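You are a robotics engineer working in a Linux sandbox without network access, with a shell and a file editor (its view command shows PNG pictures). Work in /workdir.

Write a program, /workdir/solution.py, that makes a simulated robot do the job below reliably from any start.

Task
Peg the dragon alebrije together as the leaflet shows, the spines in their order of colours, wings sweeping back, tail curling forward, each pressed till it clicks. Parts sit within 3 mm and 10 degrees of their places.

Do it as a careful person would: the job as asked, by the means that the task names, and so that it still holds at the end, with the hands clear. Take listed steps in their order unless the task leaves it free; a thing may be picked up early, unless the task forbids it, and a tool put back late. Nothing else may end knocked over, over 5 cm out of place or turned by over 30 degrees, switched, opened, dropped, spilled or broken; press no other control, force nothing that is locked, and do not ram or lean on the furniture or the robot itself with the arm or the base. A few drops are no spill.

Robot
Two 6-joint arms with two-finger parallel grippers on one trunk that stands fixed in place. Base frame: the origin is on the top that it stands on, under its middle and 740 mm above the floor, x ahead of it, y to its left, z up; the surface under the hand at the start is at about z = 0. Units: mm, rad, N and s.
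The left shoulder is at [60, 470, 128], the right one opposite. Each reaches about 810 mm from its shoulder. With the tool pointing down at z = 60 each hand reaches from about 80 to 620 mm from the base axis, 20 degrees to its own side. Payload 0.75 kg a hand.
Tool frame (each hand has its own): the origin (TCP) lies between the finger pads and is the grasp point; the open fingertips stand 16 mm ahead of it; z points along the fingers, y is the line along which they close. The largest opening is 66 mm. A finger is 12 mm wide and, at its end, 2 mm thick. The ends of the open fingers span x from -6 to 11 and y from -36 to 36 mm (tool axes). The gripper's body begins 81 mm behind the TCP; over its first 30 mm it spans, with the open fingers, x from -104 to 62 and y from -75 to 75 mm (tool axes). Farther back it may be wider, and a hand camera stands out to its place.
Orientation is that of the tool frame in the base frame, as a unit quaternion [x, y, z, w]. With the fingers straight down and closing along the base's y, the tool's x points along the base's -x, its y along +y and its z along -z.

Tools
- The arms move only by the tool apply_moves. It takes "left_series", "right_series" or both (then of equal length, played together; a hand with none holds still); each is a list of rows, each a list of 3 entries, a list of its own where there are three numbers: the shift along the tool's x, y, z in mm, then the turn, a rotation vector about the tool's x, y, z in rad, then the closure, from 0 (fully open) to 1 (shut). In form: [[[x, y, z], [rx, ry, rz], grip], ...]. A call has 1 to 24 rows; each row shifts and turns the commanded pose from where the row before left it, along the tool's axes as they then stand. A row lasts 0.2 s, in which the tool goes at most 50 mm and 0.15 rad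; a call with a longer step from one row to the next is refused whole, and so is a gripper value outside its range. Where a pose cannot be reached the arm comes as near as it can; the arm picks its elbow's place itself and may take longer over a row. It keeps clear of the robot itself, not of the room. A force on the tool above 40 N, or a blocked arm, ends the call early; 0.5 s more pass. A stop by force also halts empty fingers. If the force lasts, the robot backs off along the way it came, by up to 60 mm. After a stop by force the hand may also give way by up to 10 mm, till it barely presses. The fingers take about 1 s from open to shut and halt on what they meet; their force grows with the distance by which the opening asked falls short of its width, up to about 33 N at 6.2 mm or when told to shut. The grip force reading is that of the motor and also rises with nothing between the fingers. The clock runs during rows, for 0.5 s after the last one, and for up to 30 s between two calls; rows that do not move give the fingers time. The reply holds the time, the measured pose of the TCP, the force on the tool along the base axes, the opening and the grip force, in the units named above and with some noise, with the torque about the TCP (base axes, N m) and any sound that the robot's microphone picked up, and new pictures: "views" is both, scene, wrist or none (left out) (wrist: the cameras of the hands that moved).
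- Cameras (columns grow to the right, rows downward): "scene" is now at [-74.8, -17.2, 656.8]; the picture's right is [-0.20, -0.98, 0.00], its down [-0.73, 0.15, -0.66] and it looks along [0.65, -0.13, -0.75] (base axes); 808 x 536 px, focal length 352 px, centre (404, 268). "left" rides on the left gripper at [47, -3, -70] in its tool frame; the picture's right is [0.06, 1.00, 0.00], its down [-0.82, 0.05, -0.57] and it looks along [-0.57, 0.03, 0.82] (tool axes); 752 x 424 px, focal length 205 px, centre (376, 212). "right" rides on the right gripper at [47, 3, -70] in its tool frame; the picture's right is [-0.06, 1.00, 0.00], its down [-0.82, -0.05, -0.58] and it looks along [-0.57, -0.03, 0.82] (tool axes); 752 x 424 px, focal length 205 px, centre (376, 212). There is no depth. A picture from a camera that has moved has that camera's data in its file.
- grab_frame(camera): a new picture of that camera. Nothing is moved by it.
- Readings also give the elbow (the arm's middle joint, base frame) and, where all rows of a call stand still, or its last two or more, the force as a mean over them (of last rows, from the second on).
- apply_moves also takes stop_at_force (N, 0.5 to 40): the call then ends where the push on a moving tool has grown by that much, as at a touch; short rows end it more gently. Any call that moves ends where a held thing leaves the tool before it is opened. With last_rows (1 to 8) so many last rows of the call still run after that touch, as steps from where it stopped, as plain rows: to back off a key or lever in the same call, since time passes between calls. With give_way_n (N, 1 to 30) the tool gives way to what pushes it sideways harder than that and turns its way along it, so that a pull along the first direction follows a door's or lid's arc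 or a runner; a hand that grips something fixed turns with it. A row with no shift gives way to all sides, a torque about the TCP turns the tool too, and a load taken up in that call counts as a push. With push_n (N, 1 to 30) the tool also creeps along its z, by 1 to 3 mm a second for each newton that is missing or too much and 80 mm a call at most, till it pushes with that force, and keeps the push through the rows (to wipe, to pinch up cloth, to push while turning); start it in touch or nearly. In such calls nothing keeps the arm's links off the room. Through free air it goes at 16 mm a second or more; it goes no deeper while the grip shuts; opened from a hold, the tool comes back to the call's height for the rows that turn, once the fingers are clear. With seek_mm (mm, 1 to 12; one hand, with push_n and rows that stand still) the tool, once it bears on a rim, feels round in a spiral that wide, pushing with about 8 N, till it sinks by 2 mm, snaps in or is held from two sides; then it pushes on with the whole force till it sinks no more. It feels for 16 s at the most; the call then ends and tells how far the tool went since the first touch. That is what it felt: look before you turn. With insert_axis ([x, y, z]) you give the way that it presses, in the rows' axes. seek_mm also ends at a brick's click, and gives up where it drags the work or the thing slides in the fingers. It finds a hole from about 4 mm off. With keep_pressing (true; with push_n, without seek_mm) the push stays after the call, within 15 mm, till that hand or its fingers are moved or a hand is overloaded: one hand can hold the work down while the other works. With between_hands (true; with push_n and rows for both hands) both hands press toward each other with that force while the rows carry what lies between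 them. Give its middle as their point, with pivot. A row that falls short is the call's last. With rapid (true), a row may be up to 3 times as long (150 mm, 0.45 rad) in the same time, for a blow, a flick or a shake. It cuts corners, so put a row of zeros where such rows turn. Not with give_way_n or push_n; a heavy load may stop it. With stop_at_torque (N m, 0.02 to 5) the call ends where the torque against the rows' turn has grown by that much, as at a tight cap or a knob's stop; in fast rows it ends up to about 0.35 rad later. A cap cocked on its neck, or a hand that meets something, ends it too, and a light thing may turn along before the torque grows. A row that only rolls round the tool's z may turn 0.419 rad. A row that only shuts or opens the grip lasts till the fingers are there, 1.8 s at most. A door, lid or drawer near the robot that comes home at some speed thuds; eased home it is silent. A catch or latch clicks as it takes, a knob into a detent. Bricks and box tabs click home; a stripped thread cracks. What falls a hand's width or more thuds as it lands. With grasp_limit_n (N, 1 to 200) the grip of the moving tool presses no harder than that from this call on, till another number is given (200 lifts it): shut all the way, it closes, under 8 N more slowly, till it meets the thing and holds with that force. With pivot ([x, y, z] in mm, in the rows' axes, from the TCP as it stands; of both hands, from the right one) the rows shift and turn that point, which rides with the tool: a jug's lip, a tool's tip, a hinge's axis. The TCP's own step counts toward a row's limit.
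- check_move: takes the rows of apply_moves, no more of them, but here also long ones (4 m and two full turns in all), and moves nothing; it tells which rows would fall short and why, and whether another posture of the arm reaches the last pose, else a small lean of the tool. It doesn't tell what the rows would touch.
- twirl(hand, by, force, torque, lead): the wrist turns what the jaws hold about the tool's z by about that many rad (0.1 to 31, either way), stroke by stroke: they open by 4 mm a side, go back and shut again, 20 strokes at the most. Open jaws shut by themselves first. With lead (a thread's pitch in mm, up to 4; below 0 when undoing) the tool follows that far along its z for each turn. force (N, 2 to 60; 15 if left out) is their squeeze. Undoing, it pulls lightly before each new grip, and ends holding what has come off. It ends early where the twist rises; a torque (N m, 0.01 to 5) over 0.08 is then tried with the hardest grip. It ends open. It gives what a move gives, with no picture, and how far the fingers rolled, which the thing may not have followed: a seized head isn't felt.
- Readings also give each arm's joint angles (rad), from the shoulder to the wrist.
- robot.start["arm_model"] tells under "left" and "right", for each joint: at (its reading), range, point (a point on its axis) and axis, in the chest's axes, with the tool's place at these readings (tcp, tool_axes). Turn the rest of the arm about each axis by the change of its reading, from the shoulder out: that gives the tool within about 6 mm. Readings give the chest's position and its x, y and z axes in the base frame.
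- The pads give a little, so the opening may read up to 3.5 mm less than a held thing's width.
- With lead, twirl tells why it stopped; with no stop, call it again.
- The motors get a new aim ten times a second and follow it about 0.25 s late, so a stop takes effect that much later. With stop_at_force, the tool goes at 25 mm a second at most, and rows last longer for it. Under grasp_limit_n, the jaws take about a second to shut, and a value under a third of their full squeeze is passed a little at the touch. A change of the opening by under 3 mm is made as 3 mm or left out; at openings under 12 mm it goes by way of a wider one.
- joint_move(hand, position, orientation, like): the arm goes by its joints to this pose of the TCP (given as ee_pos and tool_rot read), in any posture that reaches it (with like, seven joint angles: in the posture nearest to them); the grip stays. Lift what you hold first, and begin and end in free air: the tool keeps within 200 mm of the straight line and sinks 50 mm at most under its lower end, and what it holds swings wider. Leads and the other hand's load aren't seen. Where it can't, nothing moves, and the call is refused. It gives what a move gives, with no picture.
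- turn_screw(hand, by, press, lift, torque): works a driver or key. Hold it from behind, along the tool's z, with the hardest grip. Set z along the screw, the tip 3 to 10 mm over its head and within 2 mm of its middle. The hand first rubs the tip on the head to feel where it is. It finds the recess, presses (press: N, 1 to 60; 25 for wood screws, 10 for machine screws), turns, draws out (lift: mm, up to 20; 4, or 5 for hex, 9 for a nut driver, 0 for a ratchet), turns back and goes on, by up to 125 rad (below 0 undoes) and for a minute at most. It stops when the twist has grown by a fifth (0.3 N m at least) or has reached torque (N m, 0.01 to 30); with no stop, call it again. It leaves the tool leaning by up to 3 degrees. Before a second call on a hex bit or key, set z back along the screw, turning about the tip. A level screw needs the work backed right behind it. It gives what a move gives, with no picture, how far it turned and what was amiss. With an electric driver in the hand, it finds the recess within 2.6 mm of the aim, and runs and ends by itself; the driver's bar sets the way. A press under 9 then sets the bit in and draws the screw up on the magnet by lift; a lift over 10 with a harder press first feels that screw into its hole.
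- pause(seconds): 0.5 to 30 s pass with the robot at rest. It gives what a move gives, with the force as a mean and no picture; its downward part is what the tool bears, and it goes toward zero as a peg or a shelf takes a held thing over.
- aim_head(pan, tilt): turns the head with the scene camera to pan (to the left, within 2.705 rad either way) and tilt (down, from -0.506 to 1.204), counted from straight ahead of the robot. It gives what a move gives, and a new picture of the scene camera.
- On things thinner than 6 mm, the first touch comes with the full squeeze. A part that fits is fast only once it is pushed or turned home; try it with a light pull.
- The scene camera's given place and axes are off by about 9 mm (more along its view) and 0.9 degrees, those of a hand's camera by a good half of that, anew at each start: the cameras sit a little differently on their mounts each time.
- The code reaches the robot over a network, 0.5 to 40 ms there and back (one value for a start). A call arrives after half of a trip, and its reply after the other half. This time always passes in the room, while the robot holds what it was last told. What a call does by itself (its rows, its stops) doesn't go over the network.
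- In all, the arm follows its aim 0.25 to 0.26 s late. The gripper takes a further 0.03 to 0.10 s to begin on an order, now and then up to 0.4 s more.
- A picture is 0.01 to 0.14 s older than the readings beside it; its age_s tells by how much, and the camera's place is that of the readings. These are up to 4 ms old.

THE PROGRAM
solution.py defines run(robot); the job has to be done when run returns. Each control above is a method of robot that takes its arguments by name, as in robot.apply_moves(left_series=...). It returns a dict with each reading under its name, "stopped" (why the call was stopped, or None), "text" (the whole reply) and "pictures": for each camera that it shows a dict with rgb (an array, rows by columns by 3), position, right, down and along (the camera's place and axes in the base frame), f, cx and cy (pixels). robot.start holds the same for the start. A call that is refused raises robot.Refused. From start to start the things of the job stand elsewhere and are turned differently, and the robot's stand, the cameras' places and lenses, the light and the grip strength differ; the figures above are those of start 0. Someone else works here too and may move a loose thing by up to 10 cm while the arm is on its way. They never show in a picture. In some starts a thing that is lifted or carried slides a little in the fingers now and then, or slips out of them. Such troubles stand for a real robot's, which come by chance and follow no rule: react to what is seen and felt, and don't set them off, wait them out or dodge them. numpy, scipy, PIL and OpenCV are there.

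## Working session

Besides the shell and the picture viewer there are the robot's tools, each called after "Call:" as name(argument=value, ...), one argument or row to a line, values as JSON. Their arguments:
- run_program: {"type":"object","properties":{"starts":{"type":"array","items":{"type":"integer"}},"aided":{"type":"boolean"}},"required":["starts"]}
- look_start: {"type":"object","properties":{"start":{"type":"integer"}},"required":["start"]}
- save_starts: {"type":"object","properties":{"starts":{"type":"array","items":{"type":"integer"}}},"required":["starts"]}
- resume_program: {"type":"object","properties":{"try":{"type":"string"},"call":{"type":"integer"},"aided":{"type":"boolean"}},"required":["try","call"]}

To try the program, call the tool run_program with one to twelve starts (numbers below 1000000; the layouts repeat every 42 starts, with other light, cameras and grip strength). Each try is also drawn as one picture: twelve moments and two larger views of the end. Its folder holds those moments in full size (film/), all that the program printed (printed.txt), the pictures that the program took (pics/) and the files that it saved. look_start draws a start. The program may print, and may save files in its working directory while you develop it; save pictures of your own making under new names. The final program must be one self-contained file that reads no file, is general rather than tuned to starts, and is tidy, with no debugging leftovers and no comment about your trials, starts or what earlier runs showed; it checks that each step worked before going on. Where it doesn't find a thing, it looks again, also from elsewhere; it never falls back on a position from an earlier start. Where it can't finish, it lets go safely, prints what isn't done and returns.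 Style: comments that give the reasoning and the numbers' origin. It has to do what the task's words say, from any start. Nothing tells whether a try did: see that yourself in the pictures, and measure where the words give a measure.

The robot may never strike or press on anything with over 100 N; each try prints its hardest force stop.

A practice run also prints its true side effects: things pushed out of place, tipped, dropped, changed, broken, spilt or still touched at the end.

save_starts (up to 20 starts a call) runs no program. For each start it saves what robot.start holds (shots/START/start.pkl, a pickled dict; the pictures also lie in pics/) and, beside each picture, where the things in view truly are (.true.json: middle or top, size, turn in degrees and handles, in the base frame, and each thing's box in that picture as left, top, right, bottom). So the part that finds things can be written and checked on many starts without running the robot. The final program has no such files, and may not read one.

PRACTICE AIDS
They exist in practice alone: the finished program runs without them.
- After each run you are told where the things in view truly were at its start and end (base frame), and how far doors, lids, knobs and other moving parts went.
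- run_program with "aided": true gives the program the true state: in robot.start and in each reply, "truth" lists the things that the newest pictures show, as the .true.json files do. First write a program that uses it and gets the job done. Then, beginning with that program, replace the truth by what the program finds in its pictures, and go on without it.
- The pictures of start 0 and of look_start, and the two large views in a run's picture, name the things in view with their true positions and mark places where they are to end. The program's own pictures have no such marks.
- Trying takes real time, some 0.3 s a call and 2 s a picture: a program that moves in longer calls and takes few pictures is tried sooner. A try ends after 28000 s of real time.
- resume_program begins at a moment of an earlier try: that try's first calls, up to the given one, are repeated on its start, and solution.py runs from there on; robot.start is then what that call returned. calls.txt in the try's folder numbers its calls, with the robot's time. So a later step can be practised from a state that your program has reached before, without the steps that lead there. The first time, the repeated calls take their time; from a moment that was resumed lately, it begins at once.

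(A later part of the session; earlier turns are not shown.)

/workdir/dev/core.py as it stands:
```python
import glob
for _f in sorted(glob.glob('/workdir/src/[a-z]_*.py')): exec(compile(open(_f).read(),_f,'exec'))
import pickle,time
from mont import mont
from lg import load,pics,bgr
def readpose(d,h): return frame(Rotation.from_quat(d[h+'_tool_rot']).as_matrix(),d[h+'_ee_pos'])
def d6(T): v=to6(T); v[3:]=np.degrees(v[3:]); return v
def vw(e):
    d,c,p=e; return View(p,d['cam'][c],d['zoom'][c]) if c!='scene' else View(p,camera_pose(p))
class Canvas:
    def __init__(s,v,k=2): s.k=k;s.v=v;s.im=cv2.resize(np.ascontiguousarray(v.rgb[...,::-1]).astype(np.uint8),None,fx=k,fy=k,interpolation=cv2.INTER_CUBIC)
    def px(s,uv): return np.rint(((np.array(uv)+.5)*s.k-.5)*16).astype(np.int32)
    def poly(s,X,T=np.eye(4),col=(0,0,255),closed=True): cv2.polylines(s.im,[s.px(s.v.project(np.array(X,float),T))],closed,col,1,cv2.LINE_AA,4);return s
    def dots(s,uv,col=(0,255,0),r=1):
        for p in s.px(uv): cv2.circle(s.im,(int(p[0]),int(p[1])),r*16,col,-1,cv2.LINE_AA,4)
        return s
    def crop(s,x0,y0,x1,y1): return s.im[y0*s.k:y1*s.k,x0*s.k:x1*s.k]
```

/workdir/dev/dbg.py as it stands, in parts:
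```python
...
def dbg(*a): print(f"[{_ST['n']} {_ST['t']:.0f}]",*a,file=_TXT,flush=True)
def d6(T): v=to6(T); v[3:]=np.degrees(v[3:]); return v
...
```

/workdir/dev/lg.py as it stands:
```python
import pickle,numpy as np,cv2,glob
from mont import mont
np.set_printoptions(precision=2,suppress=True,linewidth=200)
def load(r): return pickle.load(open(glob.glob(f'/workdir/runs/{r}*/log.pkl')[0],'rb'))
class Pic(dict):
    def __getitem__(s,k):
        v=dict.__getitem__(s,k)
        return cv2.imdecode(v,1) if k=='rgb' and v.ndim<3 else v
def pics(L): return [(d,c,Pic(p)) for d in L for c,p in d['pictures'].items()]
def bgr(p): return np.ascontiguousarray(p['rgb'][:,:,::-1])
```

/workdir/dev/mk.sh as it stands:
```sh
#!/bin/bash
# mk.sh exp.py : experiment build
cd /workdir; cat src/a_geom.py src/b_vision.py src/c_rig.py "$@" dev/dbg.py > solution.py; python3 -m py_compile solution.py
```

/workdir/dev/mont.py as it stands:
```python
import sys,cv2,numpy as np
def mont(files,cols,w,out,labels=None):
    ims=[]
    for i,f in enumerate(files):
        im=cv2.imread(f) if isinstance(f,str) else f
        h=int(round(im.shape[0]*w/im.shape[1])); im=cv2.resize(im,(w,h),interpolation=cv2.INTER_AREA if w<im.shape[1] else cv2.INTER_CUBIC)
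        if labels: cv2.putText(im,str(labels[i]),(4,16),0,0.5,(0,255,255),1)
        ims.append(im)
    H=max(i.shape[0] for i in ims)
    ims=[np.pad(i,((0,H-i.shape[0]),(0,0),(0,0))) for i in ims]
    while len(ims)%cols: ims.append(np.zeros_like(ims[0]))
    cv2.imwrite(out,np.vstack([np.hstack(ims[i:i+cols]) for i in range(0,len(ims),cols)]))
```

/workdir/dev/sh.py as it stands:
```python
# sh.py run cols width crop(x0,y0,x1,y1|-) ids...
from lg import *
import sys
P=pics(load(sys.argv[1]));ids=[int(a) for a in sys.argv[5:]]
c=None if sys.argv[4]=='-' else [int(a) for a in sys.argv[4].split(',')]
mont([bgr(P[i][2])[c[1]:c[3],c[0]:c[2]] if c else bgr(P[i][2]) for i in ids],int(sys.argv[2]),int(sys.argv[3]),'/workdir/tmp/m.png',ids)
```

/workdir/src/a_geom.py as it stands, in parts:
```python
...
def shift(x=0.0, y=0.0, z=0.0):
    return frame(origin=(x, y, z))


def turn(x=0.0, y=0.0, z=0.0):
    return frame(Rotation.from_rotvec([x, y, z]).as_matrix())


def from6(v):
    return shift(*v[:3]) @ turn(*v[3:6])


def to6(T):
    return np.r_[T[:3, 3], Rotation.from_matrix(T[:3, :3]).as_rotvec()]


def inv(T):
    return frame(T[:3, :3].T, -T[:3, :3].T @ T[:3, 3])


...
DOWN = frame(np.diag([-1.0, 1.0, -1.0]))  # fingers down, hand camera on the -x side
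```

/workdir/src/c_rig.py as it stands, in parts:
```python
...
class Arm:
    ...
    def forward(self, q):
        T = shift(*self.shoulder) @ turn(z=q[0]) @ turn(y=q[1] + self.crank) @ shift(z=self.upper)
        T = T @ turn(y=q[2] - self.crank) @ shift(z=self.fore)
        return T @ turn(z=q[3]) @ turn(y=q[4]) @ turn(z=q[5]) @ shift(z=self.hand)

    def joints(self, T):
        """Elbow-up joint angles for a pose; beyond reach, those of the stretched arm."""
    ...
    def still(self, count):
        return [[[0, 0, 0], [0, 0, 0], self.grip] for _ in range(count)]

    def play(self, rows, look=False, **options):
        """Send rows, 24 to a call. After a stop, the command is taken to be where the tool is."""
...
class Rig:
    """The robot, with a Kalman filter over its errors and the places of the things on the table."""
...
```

```bash
cd /workdir; sed -n '/PIC 10/,$p' runs/011_start6/dbg.txt | grep -v -e nudge -e PIC | cut -c1-260
```

```text
[28 53] left left board innov [-0.37 -0.3   0.04 -0.09  0.01 -0.  ] True -> [313.53 350.83 -86.7 ] 0.9989
[29 54]   settle [ 1.48  0.06 -0.07] [ 0.03  0.23 -0.48] [ 0.6 -0.9  3.8]
[30 54]   settle [-1.84  0.31  0.6 ] [-0.16 -0.52  0.34] [-1.3  0.7  0.2]
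[31 55]   settle [ 1.11 -0.25 -2.16] [-0.13  0.06 -0.16] [-0.7  0.  -6.1]
[32 56]   settle [-1.31 -0.13 -0.42] [-0.1  -0.27  0.17] [-4.   2.3  1.7]
[33 57]   settle [ 1.21 -0.14  1.03] [ 0.43  0.33 -0.15] [-5.9  3.1 -1.6]
[34 58]   settle [ 0.25  0.29 -1.36] [-0.29  0.04 -0.07] [ 7.8 -3.9 -0.5]
[35 58]   settle [-0.43 -0.57  0.84] [0.15 0.1  0.25] [ 0.9 -0.6  4.7]
[36 59]   settle [ 1.4   0.87 -0.03] [ 0.02 -0.23 -0.4 ] [ 4.9 -3.6 -3.5]
[37 60]   settle [ 0.2   0.43 -0.16] [-0.02  0.09 -0.48] [-5.   3.8 -0.9]
[38 61]   settle [-0.84 -0.5  -0.66] [-0.02  0.09 -0.  ] [ 5.6 -3.6 -2.9]
[39 61]   settle [-0.96  1.41  1.1 ] [-0.28 -0.58  0.26] [-0.4 -0.7  3.2]
[40 62]   settle [-0.47  1.43 -2.67] [-0.34  0.08 -0.01] [ 0.2  0.  -6.4]
[41 63] closed 6.8 [ 1.68 -0.58 -1.56] [ 0.46 -1.45  2.66  0.34 -0.08  0.01] [-0.5   1.83 -3.38 -0.51  0.07 -0.01]
[42 64] lift [-0.13 -0.03 -5.28 -0.   -0.14 -0.11] [ 0.5  0.9 -6.3]
[43 65] lift [  1.18   0.6  -11.22  -0.12   0.27   0.19] [-0.7 -0.1 -6.4]
[44 66] lift [  0.37  -0.65 -20.19  -0.04  -0.1   -0.18] [-0.1 -0.5 -6.9]
[47 70] left dragon innov [-1.15 -2.04 -0.45 -0.11  0.15 -0.08] True -> [294.22  48.32 103.27] 1.0002
[48 72]   settle [-0.78 -0.53 -0.57] [-0.12 -0.09 -0.16] [-0.3  0.   4.2]
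[49 72] left dragon innov [-0.75 -0.51 -0.07 -0.08  0.15  0.05] True -> [294.19  48.37 103.24] 1.0012
[50 74]   settle [ 0.45  1.17 -0.55] [ 0.2  -0.01 -0.21] [ 0.7 -1.5  4.4]
[51 75]   settle [0.15 0.15 1.09] [-0.02  0.28 -0.36] [-0.6  2.5  1.7]
[52 75]   settle [-0.25 -0.98  0.05] [ 0.2  -0.01  0.53] [ 5.2 -8.  -0.5]
[53 76]   settle [-0.34  0.32 -0.37] [-0.36 -0.18 -0.19] [ 6.3 -9.4  0.8]
[54 77]   settle [ 0.16  1.12 -1.24] [ 0.06 -0.19 -0.12] [-5.4  6.3 -2.4]
[55 78]   settle [ 1.1   1.43 -0.3 ] [-0.15  0.1  -0.2 ] [ 1.2 -1.1  9.1]
[55 78] tip [ 1.1  -1.43  3.3 ] [ 1.2 -1.1  9.1] 6.8
[56 78] tip [ 1.12 -1.44  3.27] [ 1.3  2.  13.5] 6.8
[57 79] tip [-0.47 -1.26  2.86] [ 0.4  3.6 20. ] 6.8
[58 80] tip [-4.01 -1.04  0.55] [ 6.1 -4.6 27. ] 6.8
[59 81] tip [  2.81   3.61 -17.8 ] [ 3.5 -4.5 22.7] 6.8
[60 82] tip [  1.12   3.28 -17.3 ] [ 3.3 -4.2  3.5] 6.8
[61 82] tip [  0.91   3.23 -17.43] [ 2.8 -2.8  7.8] 6.8
[62 83] tip [  0.83   3.26 -17.47] [ 1.9 -1.3 10.3] 6.8
[63 84] tip [ -0.02   2.89 -17.59] [ 1.8 -0.7 13.3] 6.8
[64 84] tip [ -0.51   2.75 -17.63] [-0.8  0.3 15.8] 6.8
[65 85] tip [ -0.51   2.75 -17.74] [ 0.4  2.6 18.4] 6.8
[66 86] tip [ -0.75   2.61 -17.96] [-1.1  2.8 21.8] 6.8
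[67 87] tip [ -0.81   2.57 -18.06] [-3.2  5.9 28.7] 6.8
[68 88] tip [ -2.66   1.87 -18.15] [-2.5  5.4 29. ] 6.8
[69 88] tip [ -2.56   1.84 -18.25] [-4.2  6.3 35.4] 6.8
[70 89] left dragon innov [-1.94 -0.01 -0.33 -0.12  0.    0.76] True -> [294.35  46.52 103.99] 1.0015
[71 91] tip [ -1.58 -10.61 -17.95] [ 0.21  7.51 29.07] 29.2
[73 93] left dragon innov [-0.08  0.5   0.03 -0.01  0.12 -0.04] True -> [294.05  46.62 103.98] 1.0019
[76 98] left left board innov [-0.84  2.23  0.11 -0.08  0.03  0.4 ] True -> [313.03 351.09 -86.81] 1.0015
[77 99]   settle [-0.49 -1.45 -0.31] [-0.3  -0.01  0.22] [ 0.9 -0.1  4.5]
[78 100]   settle [-1.1  0.4  0.9] [ 0.34  0.03 -0.2 ] [-6.6  2.9 -1.4]
[79 101]   settle [ 1.29  0.71 -0.86] [-0.34 -0.41  0.22] [ 8.6 -3.2 -1. ]
[80 102]   settle [ 0.92 -0.43  1.24] [-0.08  0.41  0.22] [-5.8  4.1 -1.4]
[81 102]   settle [-0.59  0.46 -1.  ] [0.18 0.03 0.04] [-0.2  0.2 -5.8]
[82 103]   settle [ 0.71 -0.51 -0.15] [-0.04  0.04 -0.2 ] [ 0.9 -1.4  4.4]
[83 104]   settle [-0.03  1.22  0.96] [-0.12 -0.05 -0.36] [-8.   2.8  0.3]
[84 105]   settle [-0.43 -0.81  0.25] [0.29 0.06 0.93] [ 5.6 -2.2 -4.7]
[85 106]   settle [ 0.59  1.09 -1.44] [-0.37  0.03 -0.04] [ 6.9 -3.9 -1.3]
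[86 106]   settle [ 0.12 -0.55  1.46] [ 0.21 -0.03 -0.04] [-0.1 -0.2  4. ]
[87 107]   settle [ 0.47 -1.2  -0.45] [ 0.19  0.14 -0.13] [ 0.   1.2 -7. ]
[88 108] closed 6.8 [-0.73  0.19 -2.35] [-0.47  1.2   0.45 -0.19 -0.14  0.13] [-0.17 -0.44 -1.54  0.27  0.07 -0.22]
[89 109] lift [-0.05  0.22 -6.09 -0.01  0.02  0.05] [-0.4  0.3 -5.8]
[90 110] lift [  0.47  -0.63 -11.47  -0.02   0.03   0.03] [ 0.2 -0.1 -6.8]
[91 111] lift [ -0.79  -0.19 -20.66  -0.04   0.06  -0.09] [ 0.2  0.3 -6.7]
[94 116] left dragon innov [-0.01  0.22 -0.01 -0.01  0.07  0.04] True -> [293.7   46.48 104.11] 1.0018
[95 117]   settle [ 1.57 -0.34 -1.88] [ 0.17  0.23 -0.2 ] [ 0.3 -1.2  3.6]
[96 118]   settle [1.09 0.6  1.81] [0.09 0.3  0.06] [0.9 0.9 2.2]
[97 119]   settle [-1.54  0.6  -0.98] [-0.44 -0.04  0.22] [ 1.4 -2.6 -2.3]
[98 120]   settle [-0.81 -0.19  0.79] [-0.11 -0.56  0.23] [  6.9 -11.6   1.3]
[99 120] left dragon innov [ 0.2   0.   -0.03 -0.06 -0.02  0.05] True -> [293.65  46.53 104.11] 1.0019
[100 122]   settle [-0.35  0.91 -0.63] [-0.17 -0.42 -0.45] [ 1.7 -1.5  3.7]
[101 122]   settle [-0.89 -0.15  0.6 ] [0.12 0.37 0.27] [-5.   8.6 -1.2]
[102 123]   settle [ 0.28 -0.43  1.64] [0.24 0.14 0.03] [  7.6 -10.2   0.4]
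[103 124]   settle [ 0.73  1.01 -0.58] [-0.09  0.09 -0.21] [ 0.  -0.7 -6.4]
[104 125]   settle [-3.   -0.08 -1.17] [-0.03 -0.81  0.03] [0.8 0.5 1.6]
[105 126]   settle [ 3.44 -0.87  1.04] [-0.02  0.75 -0.13] [-0.3 -0.1  1.5]
[105 126] tip [5.44 2.87 1.96] [-0.3 -0.1  1.5] 6.8
[106 143] REPLY None ['the left tool went since the first touch: [-1.0, 2.6, -7.0]']
[106 143] tip [ 8.42  3.04 -6.76] [-0.57 -0.66 11.72] 6.8
[107 144] left dragon innov [-0.87 -3.42 -0.23 -0.05 -0.07 -0.94] True -> [297.13  46.3  103.16] 1.0022
[108 146] tip [ 11.77  13.23 -13.6 ] [ 2.17 -2.04  7.25] 29.6
[110 148] left dragon innov [-0.14 -0.15  0.29  0.04  0.07 -0.11] True -> [297.21  46.37 103.1 ] 1.0022
[113 154] left left board innov [-0.24  1.91  0.05 -0.06 -0.14  0.36] True -> [313.34 351.35 -86.95] 1.0017
[114 155]   settle [0.41 0.54 1.01] [ 0.26  0.03 -0.35] [ 0.4 -1.6  3.4]
[115 156]   settle [-0.88  0.9  -1.44] [0.03 0.04 0.37] [1.8 0.7 5.2]
[116 156]   settle [0.04 0.05 1.08] [-0.11 -0.3  -0.27] [ 2.6 -1.1  5.1]
[117 157]   settle [ 0.95  0.15 -2.43] [-0.37 -0.06 -0.28] [ 1.3  0.1 -6. ]
[118 158]   settle [-1.29  1.03  1.07] [ 0.29 -0.19  0.38] [-6.7  2.1  2.4]
[119 159]   settle [-0.59  0.47 -0.54] [-0.3   0.02 -0.11] [ 7.1 -1.6 -2. ]
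[120 159]   settle [ 0.73 -1.04  1.14] [0.2  0.04 0.22] [ 1.2 -1.4  3.8]
[121 161] closed 6.8 [ 0.36 -0.28  6.65] [-0.73  1.04 -1.15 -0.2  -0.04 -0.22] [ 1.15 -1.02  1.15  0.45 -0.02  0.05]
[122 161] lift [ 0.75 -0.86 -8.26 -0.17  0.03 -0.04] [-1.1 -0.7 -6.5]
[123 162] lift [ -0.64  -0.43 -12.35  -0.19   0.04  -0.23] [ 0.7  1.3 -6.1]
[124 163] lift [  0.43  -0.9  -19.17   0.02  -0.4    0.38] [-0.5 -1.3 -5.7]
[127 169] left dragon innov [ 0.29  0.67  0.22  0.17  0.01 -0.1 ] True -> [297.2   46.38 102.93] 1.0014
[128 170]   settle [0.3  0.13 0.43] [-0.15  0.23 -0.  ] [-5.5  9.6 -1.4]
[129 171] left dragon innov [-0.04  0.53  0.2   0.12  0.01 -0.12] True -> [297.16  46.34 102.9 ] 1.0012
[130 172]   settle [-3.03  1.35  0.46] [-0.3  -0.77 -0.16] [ 1.2 -2.4  4.2]
[131 173]   settle [-0.62  0.3   0.09] [-0.1   0.07 -0.17] [-5.9 10.4 -3.2]
[132 174]   settle [0.51 1.08 1.7 ] [0.3  0.22 0.4 ] [  7.1 -12.9   1.5]
[133 175]   settle [ -0.57   0.27 -10.12] [-0.52 -1.05 -0.03] [  7.3 -11.2   1. ]
[134 175]   settle [-0.5   0.05 -2.35] [-0.03 -0.4   0.08] [ 0.9 -1.7  4.3]
[135 176]   settle [1.5  0.55 1.35] [ 0.09  0.51 -0.17] [-2.   3.3  0.3]
[135 176] tip [2.5  0.45 1.65] [-2.   3.3  0.3] 6.8
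[136 179] tip [ 1.94  0.68 -2.18] [ 0.75 -2.08 12.55] 6.8
[137 182] tip [ -5.23   0.71 -14.92] [ 3.23 -6.93 18.3 ] 6.8
[138 183] left dragon innov [ 1.6   0.8   0.17  0.17  0.02 -0.05] True -> [297.    46.68 102.87] 1.0002
[139 185] tip [ -6.85  11.07 -14.96] [-1.42 -3.91 19.76] 29.2
[141 187] left dragon innov [1.39 0.55 0.31 0.11 0.06 0.1 ] True -> [296.98  46.96 102.84] 0.9999
[145 195] right dragon innov [ 0.93  1.43  0.4   0.04 -0.35  0.29] True -> [296.75  46.81 102.85] 1.0031
[146 198] head [ 11.51   6.96 -17.63] [0.29 0.52 3.86]
[147 199] head [ 11.08   6.66 -14.93] [0.57 1.32 4.28]
[148 200] head [ 10.63   6.47 -11.51] [0.37 1.49 3.99]
[149 202] head [11.18  6.81 -8.12] [0.36 0.87 3.34]
[150 203] head [10.96  6.47 -5.02] [0.38 1.4  4.35]
[151 204] head [11.29  6.86 -2.22] [0.95 1.43 4.22]
[152 206] head [10.39  5.95  1.5 ] [0.7  1.3  3.98]
[153 206] right dragon innov [ 0.66  0.84  0.15  0.03 -0.12  0.16] True -> [296.65  46.77 102.85] 1.0035
[158 216] left dragon innov [ 0.62  0.1  -0.23 -0.18 -0.01  0.02] True -> [296.55  46.79 102.91] 1.0002
[159 217]   settle [ 2.19 -1.14  1.74] [ 0.12  0.23 -0.18] [-3.5  3.5 -3.3]
[160 218]   settle [ 0.98 -0.79 -0.25] [-0.02  0.05  0.2 ] [-1.8  2.3 -0.9]
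[161 219]   settle [-0.18  2.28  5.11] [ 0.29  0.83 -0.27] [-5.2  6.3 -2.4]
[162 220]   settle [ 0.95 -0.53 -0.31] [ 0.19 -0.25 -0.19] [ 5.5 -7.1  0.4]
[163 220]   settle [-1.14  0.21  0.15] [-0.18  0.02 -0.28] [-4.6  7.3 -1.2]
[164 221]   settle [-0.32 -0.49  0.46] [ 0.28  0.25 -0.29] [ 6.6 -6.8 -2. ]
[165 222]   settle [-4.49  2.68 -8.09] [-0.67 -1.3   0.55] [ 1.1 -1.4  3.4]
[166 222]   settle [-1.03 -0.35  1.34] [ 0.16 -0.21 -0.48] [ 1.8 -1.1  3.6]
[167 223]   settle [ 1.61 -0.27  0.29] [-0.14  0.16  0.25] [ 4.9 -6.6 -2.6]
[168 224]   settle [-0.08 -0.38 -0.67] [ 0.13 -0.05 -0.08] [-5.1  6.4 -2. ]
[169 225] dragon grip 48.4 [-3.79  4.67  0.12]
[170 226] left dragon innov [ 0.33 -0.34 -0.09 -0.06  0.02 -0.11] True -> [296.69  46.87 102.85] 1.0004
[173 230] left dragon innov [ 0.1   1.04  0.87 -0.1  -0.67 -0.18] False -> [282.94  45.26 114.8 ] 1.0004
[173 230] drag [-0.98 -3.51  0.93 -0.05 -0.7   0.05] [ 1.07 -0.12 -0.3  -0.39 -1.04 -0.35] [ 5.09 -8.1  -3.52] 48.0
[175 234] left dragon innov [ 0.06  1.12  1.1  -0.23 -0.82 -0.22] False -> [267.66  44.05 126.94] 1.0004
[175 234] drag [-1.99 -5.78  1.15 -0.19 -0.86  0.18] [ 1.25 -0.11 -0.35 -0.45 -1.15 -0.32] [ 2.67 -5.86 -3.57] 48.0
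[177 237] left dragon innov [ 1.02  1.25  2.68 -0.09 -1.93 -0.22] False -> [250.17  45.97 139.06] 1.0004
[177 237] drag [-0.24 -8.57  2.74 -0.05 -1.98  0.31] [ 2.44 -0.19 -0.52 -0.62 -3.03 -0.35] [-1.5   7.58 -2.82] 47.6
[179 241] left dragon innov [ 0.88  2.07  2.35 -0.1  -1.76 -0.56] False -> [233.38  43.85 150.17] 1.0004
[179 241] drag [-2.45 -9.02  2.41 -0.08 -1.81 -0.59] [ 2.5  -0.28 -0.35 -0.48 -3.08 -0.68] [ 0.09  7.92 -3.15] 47.6
[182 245] left dragon innov [ 2.57  0.32  0.12 -0.05  0.06  0.03] True -> [230.81  44.8  150.2 ] 1.0005
```

```bash
cd /workdir; grep -n PIC runs/011_start6/dbg.txt | sed -n '11,30p' | awk '{printf "%s%s %s; ", $1,$2,$4}'; echo; grep nudge runs/011_start6/dbg.txt | sed -n 1,22p | sed 's/  */ /g'; cd dev; python3 sh.py 011 3 560 226,60,526,300 12 13 14 17 18 19 22 23 24
```

```text
24:[2853] 10; 57:[4770] 11; 61:[4972] 12; 95:[7089] 13; 98:[7393] 14; 100:[7698] 15; 131:[94116] 16; 141:[99120] 17; 158:[107144] 18; 161:[110148] 19; 163:[113154] 20; 186:[127169] 21; 190:[129171] 22; 207:[138183] 23; 210:[141187] 24; 212:[145195] 25; 221:[153206] 26; 223:[158216] 27; 246:[170226] 28; 249:[173230] 29; 
[29 54] nudge want [ 1.32 76.32 66.76 2.55 -131.06 -5.38] got [ 3.81 75.34 67.67 6.03 -128.24 -13.28] lag [ 1.52 6.45 6.02 3.44 -4.48 -1.64]
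[30 54] nudge want [-2.49 0.98 -0.91 -3.48 -2.83 7.9 ] got [ -3.2 1.79 0.55 -10.43 -12.73 17.36] lag [ -2.77 5.64 -11.43 3.38 5.42 -3.1 ]
[31 55] nudge want [ 0.71 -0.81 -1.45 6.95 9.9 -9.46] got [ 1.91 -9.03 -1.08 9.58 16.61 -12.61] lag [ 1.03 -8.13 -11.81 7.75 7.71 -7.96]
[32 56] nudge want [-1.2 8.23 -0.38 -2.63 -6.71 3.15] got [-3.36 6.75 -0.53 -6.01 -9.31 6.05] lag [ -1.8 15.35 -11.28 4.13 1.3 -2.85]
[33 57] nudge want [ 2.16 1.48 0.15 3.38 2.6 -2.9 ] got [ 5.33 7.13 -1.8 3.55 8.42 -2.48] lag [ 0.03 9.69 -9.48 10.95 4.48 -11.27]
[34 58] nudge want [-3.17 -5.66 1.96 -0.17 -5.82 -0.42] got [ -4.39 -10.65 1.95 4.29 -4.35 -5.6 ] lag [-3.75 -7.31 6.53 6.66 -5.99 -5.67]
[35 58] nudge want [ 1.19 40.89 22.08 -4.45 -59.44 5.13] got [ -1.22 44.27 21.76 -4.7 -59.3 7.23] lag [ 3.66 11.3 6.85 -0.08 -6.13 0.23]
[36 59] nudge want [ 2.41 -3.39 0.32 0.25 -0.14 -2.1 ] got [10.92 -5.1 2.19 -4.03 -2.4 2.2 ] lag [ 0.15 -8.98 4.67 3.95 -3.72 -12.06]
[37 60] nudge want [-8.51 1.72 -1.86 4.29 2.27 -4.3 ] got [ -7.88 2.48 -3.47 6.05 3.88 -13.27] lag [ -5.48 12.26 -9.73 9.18 3.67 -11.09]
[38 61] nudge want [-0.63 -0.76 1.6 -1.77 -1.61 8.98] got [-5.19 -1.64 -0.22 0.02 1.84 3.25] lag [-0.29 -8.86 8.09 0.39 -8.78 2.64]
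[39 61] nudge want [ 4.56 0.88 1.82 -1.79 -3.45 5.73] got [ 8.49 2.76 4.19 -8.45 -17.6 18.49] lag [ 0.79 11.26 5.72 7.06 -3.63 -10.12]
[40 62] nudge want [ -3.93 -1.88 -2.37 6.66 14.15 -12.77] got [ -5.49 -6.61 -8.38 12.67 20.97 -18.3 ] lag [ -2.65 -6.01 -4.27 8.05 -1.45 -12.59]
[42 64] nudge want [ 0. -14.45 -8.72 -0.16 23.17 0.25] got [ 0.89 -13.61 -6.7 -2.67 18.74 0.85] lag [ -3.17 -6.85 -6.29 8.66 2.98 -11.75]
[43 65] nudge want [ -0.89 -14.8 -11.16 2.37 27.51 -0.37] got [ -0.08 -13.19 -9.69 8.75 25.63 -0.11] lag [ -3.98 -8.46 -7.77 9.28 4.86 -11.64]
[44 66] nudge want [ -0.8 -19.44 -14.28 -6.56 32.53 0.05] got [ -0.79 -23.41 -10.62 -7.82 31.25 -2.32] lag [ -3.99 -4.49 -11.42 3.54 6.13 -9.32]
[48 72] nudge want [ 8.38 27.74 48.16 -5.24 -70.22 7.47] got [ 5.55 27.2 46.81 -3.76 -70.66 1.43] lag [ 7.81 7.21 6.87 -7.7 -3.01 8.61]
[50 74] nudge want [ -0.38 6.91 17.17 0.57 -23.71 -0.7 ] got [ 4.9 7.06 15.04 -2.83 -20.63 2.08] lag [ 1.41 7.06 9. -4.29 -6.08 -2.17]
[51 75] nudge want [-5.28 -0.15 2.13 3.41 -3.08 -2.79] got [ -5.82 4.03 0.41 5.37 -1.07 -10.25] lag [-3.05 3.03 10.72 0.74 -8.09 -2.71]
[52 75] nudge want [ 0.54 -4.18 1.72 -1.96 -2.01 7.47] got [-0.23 -3.69 1.25 -5.39 -0.91 17.08] lag [ -2.82 -19.46 11.19 -2.83 -9.19 -4.32]
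[53 76] nudge want [ 0.77 -0.49 0.47 3.42 -1.1 -9.61] got [ -1.58 -3.29 2.87 8.4 -5.82 -16.98] lag [ 4.3 -16.17 8.32 -0.81 -4.46 -4.95]
[54 77] nudge want [ 2.35 2.8 -2.4 -4.98 4.73 7.37] got [ 6.52 0.19 -3.28 -7.19 5.46 10.24] lag [ 5.12 8.45 -6.8 -5.6 3.81 0.18]
[55 78] nudge want [-4.17 2.61 0.88 2.21 -0.73 -2.87] got [-1.5 1.21 1.78 5.42 0.53 -4.73] lag [-2.55 9.85 8.3 -1.81 -6.45 -5.96]
```

View /workdir/tmp/m.png

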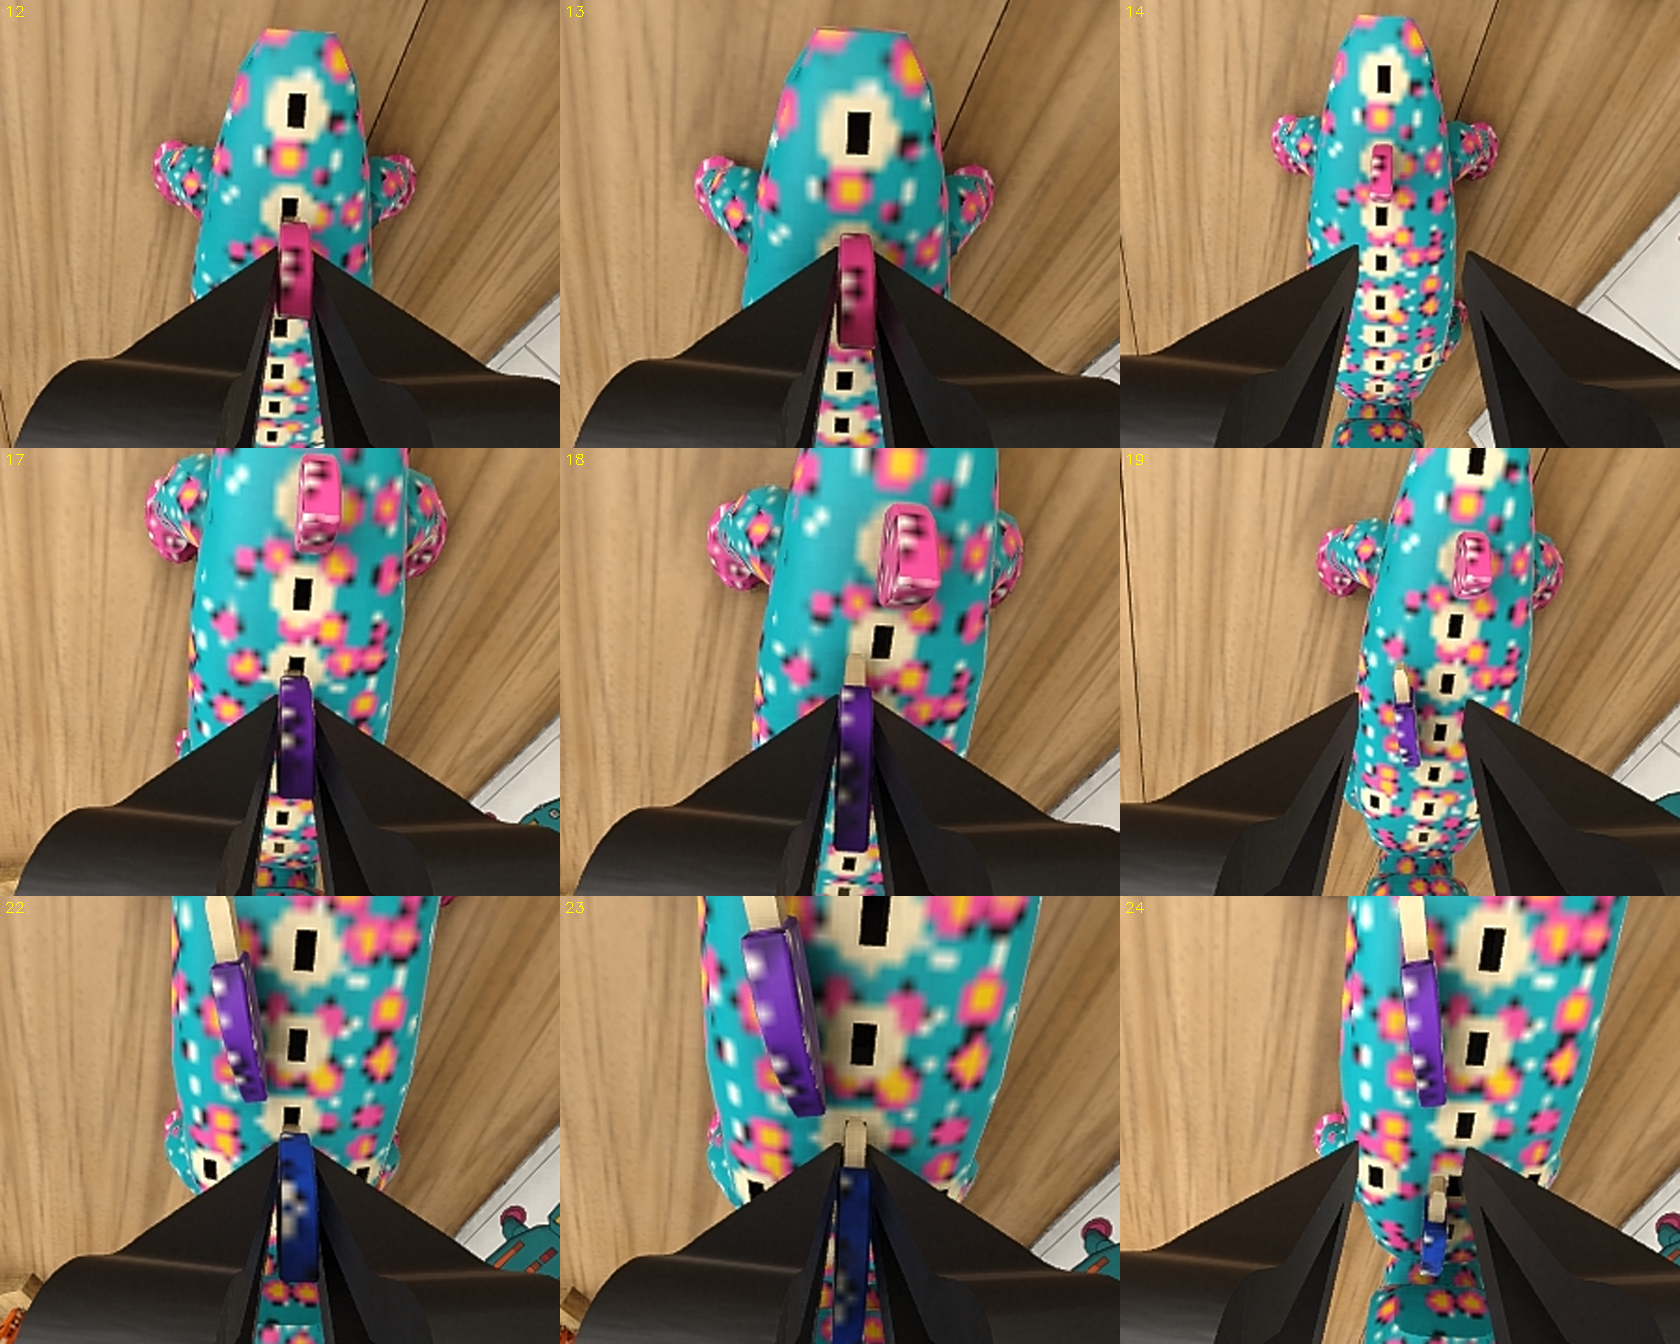

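```bash
cd /workdir/dev; cat > lag1.py <<'E'
from core import *
import pickle
class Rb: pass
rb=Rb();rb.start=pickle.load(open('/workdir/shots/6/start.pkl','rb'));rig=Rig(rb);A=rig.left
print(A.upper,A.fore,A.hand,A.shoulder,A.crank)
L=load('011')
def J(q):
    T=A.forward(q);return np.array([np.r_[(A.forward(q+1e-5*e)[:3,3]-T[:3,3])/1e3,to6(A.forward(q+1e-5*e)@inv(T))[3:]]/1e-5 for e in np.eye(6)]).T
rows=[]
for d in L:
    if 'left_series' not in d['rows']: continue
    c=d['cmd0']['left']
    for r in d['rows']['left_series']: c=c@from6(r[0]+r[1])
    q=A.joints(readpose(d,'left'));w=np.r_[d['left_force'],d['left_ft_torque']]
    rows.append((d['n'],q,A.joints(c),-J(q).T@w,d['left_finger_force']))
print([round(r[4]) for r in rows if 39<r[0]<46])
free=[r for r in rows if 28<r[0]<41 or 46<r[0]<55 or 76<r[0]<88 or 94<r[0]<105 or 113<r[0]<121 or 157<r[0]<169]
lag=np.array([r[2]-r[1] for r in free]);tau=np.array([r[3] for r in free])
for j in range(6):
    p=np.polyfit(lag[:,j],tau[:,j],1);print(j,'kp %.1f b %.3f'%tuple(p),'resid mrad %.1f'%(np.std(tau[:,j]-np.polyval(p,lag[:,j]))/p[0]*1e3),'resid Nm %.3f'%np.std(tau[:,j]-np.polyval(p,lag[:,j])),'tau range',np.percentile(tau[:,j],[5,95]))
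for a,b in zip(rows,rows[1:]):
    if 28<b[0]<42: print(b[0],'dcmd',(b[2]-a[2])*1e3,'dq',(b[1]-a[1])*1e3,'tau',b[3])
print(L[30]['text'])
E
python3 lag1.py | sed 's/  */ /g'
```

```text
305.92294781529546 299.95109601400026 199.8182674331854 [ 59.8 469.8 127.9] 0.19606742045100714
[0, 33, 33, 33, 33, 33]
0 kp 5.3 b -0.025 resid mrad 44.1 resid Nm 0.235 tau range [-0.51 0.32]
1 kp 9.8 b 0.161 resid mrad 97.0 resid Nm 0.952 tau range [-1.49 1.38]
2 kp 9.6 b 0.560 resid mrad 207.5 resid Nm 1.984 tau range [-2.94 3.09]
3 kp 3.1 b -0.021 resid mrad 38.4 resid Nm 0.120 tau range [-0.21 0.18]
4 kp -1.5 b 0.205 resid mrad -719.4 resid Nm 1.084 tau range [-1.46 2.14]
5 kp -0.0 b -0.004 resid mrad -8542.7 resid Nm 0.038 tau range [-0.06 0.06]
29 dcmd [ 5.24 76.77 68.2 6.01 -132.91 -7.89] dq [ 3.81 75.34 67.67 6.03 -128.24 -13.28] tau [ 0.07 0.84 1.02 0.14 -0.07 0.04]
30 dcmd [ -7.49 0.98 -16.91 -10.48 -2.83 15.9 ] dq [ -3.2 1.79 0.55 -10.43 -12.73 17.36] tau [ 0.04 -0.34 -0.8 -0.06 -0.58 0.01]
31 dcmd [ 5.71 -22.81 -1.45 13.95 18.9 -17.46] dq [ 1.91 -9.03 -1.08 9.58 16.61 -12.61] tau [ 0.01 -1.44 -1.42 0.14 0.15 0.09]
32 dcmd [ -6.2 30.23 0. -9.63 -15.71 11.15] dq [-3.36 6.75 -0.53 -6.01 -9.31 6.05] tau [ 0.13 -0.16 -1.62 -0.07 -1.2 -0.03]
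33 dcmd [ 7.16 1.48 0. 10.38 11.6 -10.9 ] dq [ 5.33 7.13 -1.8 3.55 8.42 -2.48] tau [ 0.16 -0.66 -2.61 0.11 -1.03 0.02]
34 dcmd [ -8.17 -27.66 17.96 0. -14.82 -0. ] dq [ -4.39 -10.65 1.95 4.29 -4.35 -5.6 ] tau [-0.34 0.18 2.83 -0.06 1.4 0.05]
35 dcmd [ 6.19 62.89 22.08 -11.45 -59.44 13.13] dq [ -1.22 44.27 21.76 -4.7 -59.3 7.23] tau [ 0.04 1.1 1.21 -0.05 -0.07 -0.03]
36 dcmd [ 7.41 -25.39 0. 0. -0. -10.1 ] dq [10.92 -5.1 2.19 -4.03 -2.4 2.2 ] tau [ 0.17 -0.35 1.65 -0.01 1.27 -0.09]
37 dcmd [-13.51 23.72 -17.86 11.29 11.27 -12.3 ] dq [ -7.88 2.48 -3.47 6.05 3.88 -13.27] tau [-0.1 -0.54 -2.39 -0.06 -0.97 -0.01]
38 dcmd [ -0. -22.76 17.6 -8.77 -10.61 16.98] dq [-5.19 -1.64 -0.22 0.02 1.84 3.25] tau [-0. -0.39 1.75 -0.09 1.13 -0.03]
39 dcmd [ 9.56 22.88 1.82 -1.79 -12.45 5.73] dq [ 8.49 2.76 4.19 -8.45 -17.6 18.49] tau [ 0.22 0.7 0.56 0.13 -0.18 0. ]
40 dcmd [ -8.93 -23.88 -18.37 13.66 23.15 -20.77] dq [ -5.49 -6.61 -8.38 12.67 20.97 -18.3 ] tau [-0.05 -1.48 -1.14 0.02 0.3 0.02]
41 dcmd [0. 0. 0. 0. 0. 0.] dq [-0.36 -2.12 -0.54 2.05 0.3 -1.69] tau [0.05 0.09 0.5 0.13 0.19 0.03]
time: 55.2
left_ee_pos: [285.0, 319.4, 53.8]
left_tool_rot: [0.693, 0.721, -0.011, -0.003]
left_force: [-0.7, 0.0, -6.1]
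left_ft_torque: [-0.18, -0.19, 0.1]
left_grip_width: 30.0
left_finger_force: 0.1
left_joint angles: [0.576, -0.093, 0.0, 2.3, 0.024, 0.942, -0.97]
left_elbow: [87.0, 453.0, 431.9]
right_ee_pos: [224.8, -210.0, 232.4]
right_tool_rot: [-0.696, 0.718, 0.007, 0.011]
right_force: [-2.2, -3.3, -1.8]
right_ft_torque: [0.05, -0.15, -0.04]
right_grip_width: 66.0
right_finger_force: 0.0
right_joint angles: [1.0, -0.187, 0.0, 1.763, 0.009, 1.539, -0.541]
right_elbow: [61.9, -467.9, 433.9]
left joints allow a turn about the tool's z of: [2.094, -4.014]
chest position: [-0.2, -0.2, 127.9]
chest axes: [[1.0, 0.0, 0.0], [0.0, 1.0, 0.0], [0.0, 0.0, 1.0]]
head pan, tilt: [0.094, 1.063]
```

```bash
cd /workdir; cat > dev/e3.py <<'E'
def run(robot):
    rig=Rig(robot);L,R=rig.arms
    top=shift(230,90,290)@turn(z=0.3)@DOWN
    def rel(): return d6(inv(top)@L.read)
    def step(dz,n=1,**kw): return L.play([[[0,0,dz/n],[0,0,0],0.0]]*n,**kw)
    def series(name,f,n):
        L.play(L.rows([shift(z=30)@top,top])+L.still(2));o=[]
        for k in range(n): f();o.append(rel())
        o=np.array(o);k=np.arange(n);res=o-np.array([np.polyval(np.polyfit(k,c,2),k) for c in o.T]).T
        dbg(name,'std',res.std(0),'diffstd',np.diff(o,axis=0).std(0),'first',o[0],'last',o[-1])
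        dbg('   x',o[:12,0],'y',o[:12,1],'z',o[:12,2])
    series('still',lambda:step(0),12)
    series('tiny',lambda:step(0.02),16)
    series('0.5',lambda:step(0.5),20)
    series('2',lambda:step(2),20)
    series('2x4',lambda:step(2,4),20)
    series('2x12',lambda:step(2,12),14)
    series('2 stop',lambda:step(2,1,stop_at_force=20),20)
    series('push1',lambda:step(0,1,push_n=1),10)
    def loop(n):
        a=L.command;L.play(L.rows([shift(-4,4,25)@a@turn(.01,0,.02)])+L.still(1));L.play(L.rows([a],stride=n))
    series('loop',lambda:loop(30),16)
    series('loop slow',lambda:loop(3),16)
E
dev/mk.sh dev/e3.py
```

```text
(no output)
```

Call:
run_program(
  starts=[6],
  aided=true,
)

```text
start 6: the program ran to its end; ended at 240 s after 206 calls; force stops 0; side effects: none; picture: runs/012_start6/film.png
truly, at the start (base frame, mm): dragon body middle [296.0, 48.0, 62.0], turned 103.0 degrees; red spine middle [341.0, 402.0, 28.0], turned -87.0 degrees; orange spine middle [283.0, 374.0, 31.0], turned -87.0 degrees; yellow spine middle [347.0, 302.0, 34.0], turned -87.0 degrees; green spine middle [288.0, 274.0, 35.0], turned -87.0 degrees; blue spine middle [280.0, 424.0, 34.0], turned -87.0 degrees; purple spine middle [344.0, 352.0, 31.0], turned -87.0 degrees; pink spine middle [285.0, 324.0, 28.0], turned -87.0 degrees; white horn middle [147.0, -324.0, 34.0], turned -55.0 degrees; yellow ear middle [91.0, -242.0, 39.0], turned -55.0 degrees; orange wing middle [142.0, -246.0, 56.0], turned -55.0 degrees; white horn middle [176.0, -365.0, 34.0], turned -55.0 degrees; yellow ear middle [119.0, -283.0, 39.0], turned -55.0 degrees; orange wing middle [175.0, -223.0, 56.0], turned -55.0 degrees; green tail middle [225.0, -322.0, 63.0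], turned -55.0 degrees; spine drying board middle [314.0, 351.0, 9.0], turned -87.0 degrees
truly, at the end (base frame, mm): dragon body middle [296.0, 48.0, 62.0], turned 103.0 degrees; red spine middle [341.0, 402.0, 28.0], turned -87.0 degrees; orange spine middle [283.0, 374.0, 31.0], turned -87.0 degrees; yellow spine middle [347.0, 302.0, 34.0], turned -87.0 degrees; green spine middle [288.0, 274.0, 35.0], turned -87.0 degrees; blue spine middle [280.0, 424.0, 34.0], turned -87.0 degrees; purple spine middle [344.0, 352.0, 31.0], turned -87.0 degrees; pink spine middle [285.0, 324.0, 28.0], turned -87.0 degrees; white horn middle [147.0, -324.0, 34.0], turned -55.0 degrees; yellow ear middle [91.0, -242.0, 39.0], turned -55.0 degrees; orange wing middle [142.0, -246.0, 56.0], turned -55.0 degrees; white horn middle [176.0, -365.0, 34.0], turned -55.0 degrees; yellow ear middle [119.0, -283.0, 39.0], turned -55.0 degrees; orange wing middle [175.0, -223.0, 56.0], turned -55.0 degrees; green tail middle [225.0, -322.0, 63.0], turned -55.0 degrees; leaflet middle [557.0, 66.0, 133.0], turned -97.0 degrees
```

```bash
cd /workdir; sed 's/  */ /g' runs/012_start6/dbg.txt | cut -c1-300
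```

```text
[13 11] still std [0.07 0.02 0.05 0.02 0. 0. ] diffstd [0.11 0.05 0.09 0.03 0. 0. ] first [-1.04 -2.73 6.5 -0.91 -0.14 -0.06] last [-1.22 -2.16 5.9 -0.79 -0.12 -0.06]
[13 11] x [-1.04 -0.94 -0.97 -0.97 -1. -1. -0.94 -0.94 -0.97 -0.97 -1.31 -1.22] y [-2.73 -2.7 -2.6 -2.6 -2.51 -2.51 -2.38 -2.38 -2.29 -2.29 -2.19 -2.16] z [6.5 6.5 6.5 6.4 6.4 6.4 6.3 6.3 6.2 6.2 5.9 5.9]
[30 25] tiny std [0.03 0.04 0.06 0.03 0.02 0. ] diffstd [0.04 0.06 0.06 0.03 0.02 0. ] first [-0.7 -3.15 5.6 -1.02 -0.15 -0.06] last [-0.46 -2.24 4.6 -0.89 -0.25 -0.06]
[30 25] x [-0.7 -0.64 -0.64 -0.66 -0.57 -0.6 -0.5 -0.53 -0.53 -0.5 -0.5 -0.5 ] y [-3.15 -3.02 -3.02 -2.93 -2.9 -2.8 -2.77 -2.68 -2.68 -2.46 -2.46 -2.46] z [5.6 5.5 5.5 5.5 5.4 5.4 5.3 5.3 5.2 5. 4.9 4.8]
[51 42] 0.5 std [0.09 0.29 0.4 0.06 0.02 0.02] diffstd [0.1 0.28 0.55 0.06 0.02 0.03] first [-0.22 -2.68 5.4 -1.02 -0.15 -0.06] last [-0.35 -2.93 13.4 -0.66 -0.22 0.05]
[51 42] x [-0.22 -0.38 -0.32 -0.38 -0.41 -0.44 -0.35 -0.32 -0.22 -0.25 -0.26 -0.38] y [-2.68 -3.15 -3.03 -3.15 -3.06 -2.96 -2.93 -3.03 -3. -2.9 -3.22 -2.84] z [ 5.4 6.6 6.5 7.5 7.5 8.5 8.4 9.7 9.6 9.6 10.3 11.7]
[72 59] 2 std [0.09 0.22 0.35 0.05 0.01 0.02] diffstd [0.16 0.3 0.47 0.07 0.01 0.04] first [-0.55 -3.63 7.3 -1.02 -0.15 -0.06] last [-0.41 -2.74 45. -1.02 -0.15 -0.06]
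[72 59] x [-0.55 -0.56 -0.66 -0.43 -0.46 -0.33 -0.44 -0.28 -0.29 -0.37 -0.38 -0.4 ] y [-3.63 -3.94 -3.97 -3.69 -3.6 -3.35 -2.96 -2.81 -3.13 -2.52 -2.84 -2.43] z [ 7.3 9.6 11.9 13.1 14.5 16.9 19.3 21.3 23.3 24.5 26.9 29.1]
[93 87] 2x4 std [0.1 0.31 0.38 0.06 0.02 0.02] diffstd [0.17 0.35 0.56 0.09 0.03 0.03] first [-0.22 -3. 8.3 -1.02 -0.15 0.05] last [-0.18 -2.46 45.8 -1.02 -0.15 -0.06]
[93 87] x [-0.22 -0.1 -0.13 -0.36 0.02 -0.3 -0.32 -0.08 -0.19 -0.22 -0.23 -0.1 ] y [-3. -3.07 -2.97 -3.25 -3.45 -3.44 -3.03 -2.12 -2.78 -3. -3.32 -3.07] z [ 8.3 9.6 12.1 13. 14.8 17.3 19.6 21.6 23.1 24.1 26.6 29.1]
[108 130] 2x12 std [0.11 0.18 0.72 0.08 0.03 0.02] diffstd [0.17 0.24 1.18 0.13 0.04 0.03] first [-0.04 -3.26 6.9 -0.91 -0.14 -0.06] last [-0.24 -2.27 39. -0.89 -0.25 0.05]
[108 130] x [-0.04 -0.16 -0.06 -0.07 -0.38 -0.1 -0.1 -0.41 -0.28 -0.05 -0.08 -0.08] y [-3.26 -3.19 -2.85 -3.16 -3.15 -3.07 -3.07 -3.06 -2.81 -2.21 -2.43 -2.12] z [ 6.9 11.4 12.5 15.6 18. 19.7 21.4 23.8 25.8 29.7 30. 34. ]
[129 147] 2 stop std [0.1 0.35 0.39 0.04 0.03 0. ] diffstd [0.15 0.42 0.67 0.07 0.05 0. ] first [-0.08 -3.79 13.9 -1.02 -0.15 -0.06] last [-0.01 -1.99 51.4 -1.02 -0.15 -0.06]
[129 147] x [-0.08 -0.11 -0.33 -0.2 -0.17 0.03 0.07 -0.29 -0.13 -0.11 -0.08 -0.06] y [-3.79 -3.7 -3.35 -3.41 -3.51 -2.82 -2.6 -3.13 -2.97 -3.38 -3.48 -2.85] z [13.9 16.3 17.4 19.5 20.7 22.9 24.7 25.9 28.6 30.4 32.6 34.5]
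[140 156] push1 std [0.04 0.05 0.38 0.04 0.01 0.04] diffstd [0.05 0.1 0.64 0.05 0.01 0.05] first [-0.39 -3.47 10.9 -1.02 -0.15 -0.06] last [-0.44 -2.96 15.4 -1.02 -0.15 -0.06]
[140 156] x [-0.39 -0.49 -0.42 -0.42 -0.39 -0.33 -0.33 -0.38 -0.38 -0.44] y [-3.47 -3.5 -3.38 -3.38 -3.47 -3.35 -3.35 -3.15 -3.15 -2.96] z [10.9 12.1 12. 12. 12.9 12.8 12.8 14. 13.9 15.4]
[173 185] loop std [0.39 0.41 1.38 0.17 0.06 0.16] diffstd [0.56 0.66 2.24 0.29 0.09 0.24] first [ 0.73 -2.7 13. -0.58 0.03 0.39] last [ 0.34 -1.78 8.5 -0.19 -0.26 0.28]
[173 185] x [ 0.73 1.29 -0.11 0.01 1.41 1.38 0.99 0.94 0.95 0.58 0.8 0.66] y [-2.7 -3.16 -2.34 -2.4 -1.87 -0.73 -1.16 -2.01 -1.38 -1.18 -0.9 -1.79] z [13. 12.5 14.7 11.5 9.4 11.5 9.8 6.5 12.1 9.9 9.2 10.2]
[206 240] loop slow std [0.31 0.33 0.9 0.1 0.09 0.08] diffstd [0.41 0.45 1.54 0.16 0.12 0.12] first [ 0.28 -2.95 12.7 -0.81 -0.01 0.17] last [-1.15 1.01 16. -0.44 -0.18 -0.06]
[206 240] x [ 0.28 0.5 0.14 0.04 -0.07 -0.96 -0.64 -0.3 -0.32 0.03 -0.48 -0.66] y [-2.95 -1.94 -2.47 -2.5 -1.8 -1.97 -1.66 -0.72 -0.31 -0.1 -0.46 0.11] z [12.7 12.1 11.9 14.8 11.9 13.6 13.1 14.7 14.6 12.9 13.6 15.5]
```

```bash
cd /workdir; cat > dev/e3.py <<'E'
def run(robot):
    rig=Rig(robot);L,R=rig.arms
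    top=shift(230,90,290)@turn(z=0.3)@DOWN
    def rel(): return d6(inv(top)@L.read)
    def step(v,n=1,rest=0,**kw): return L.play([[list(v[:3]),list(v[3:]),0.0]]*n+L.still(rest),**kw)
    L.play(L.rows([shift(z=30)@top,top])+L.still(2))
    step([0,0,0,0,0,0.05])
    for a in (0.0004,0.0014,0.004,0.014):
        r0=rel();step([0,0,0,0,0,a],24,0);dbg('rot',a,np.radians((rel()-r0)[5])/24*1e3)
    step([0,0,5,0,0,0])
    for a in (0.04,0.14,0.26,0.54):
        r0=rel();step([0,0,a,0,0,0],24,0);step([0,0,a,0,0,0],24,0);dbg('z',a,(rel()-r0)[2]/48)
    def series(name,f,n):
        o=[];q=[]
        for k in range(n): f();o.append(rel());q.append(L.joints(L.read)*1e3)
        o=np.array(o);q=np.array(q)
        dbg(name,'x',o[:,0],'\n y',o[:,1],'\n z',o[:,2],'\n qstd',np.diff(q,axis=0).std(0)/1.41)
    def f(): step([0,0,-25,0,0,0]);step([0,0,25,0,0,0])
    series('plain',f,10)
    def f(): step([0,0,-25,0,0,0],1,3);step([0,0,25,0,0,0],1,4)
    series('rest',f,10)
    def f(): step([0,0,-5,0,0,0],5,0);step([0,0,5,0,0,0],5,0)
    series('5s',f,10)
    def f(): step([4,4,-25,0,0,0],1,0);step([-4,-4,25,0,0,0],1,0)
    series('diag',f,10)
    def f(): step([0,0,-25,0,0,0],1,0);step([0,0,0,0.01,0,0.02]);step([0,0,0,-0.01,0,-0.02]);step([0,0,25,0,0,0],1,0)
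    series('rot',f,10)
E
dev/mk.sh dev/e3.py
```

```text
(no output)
```

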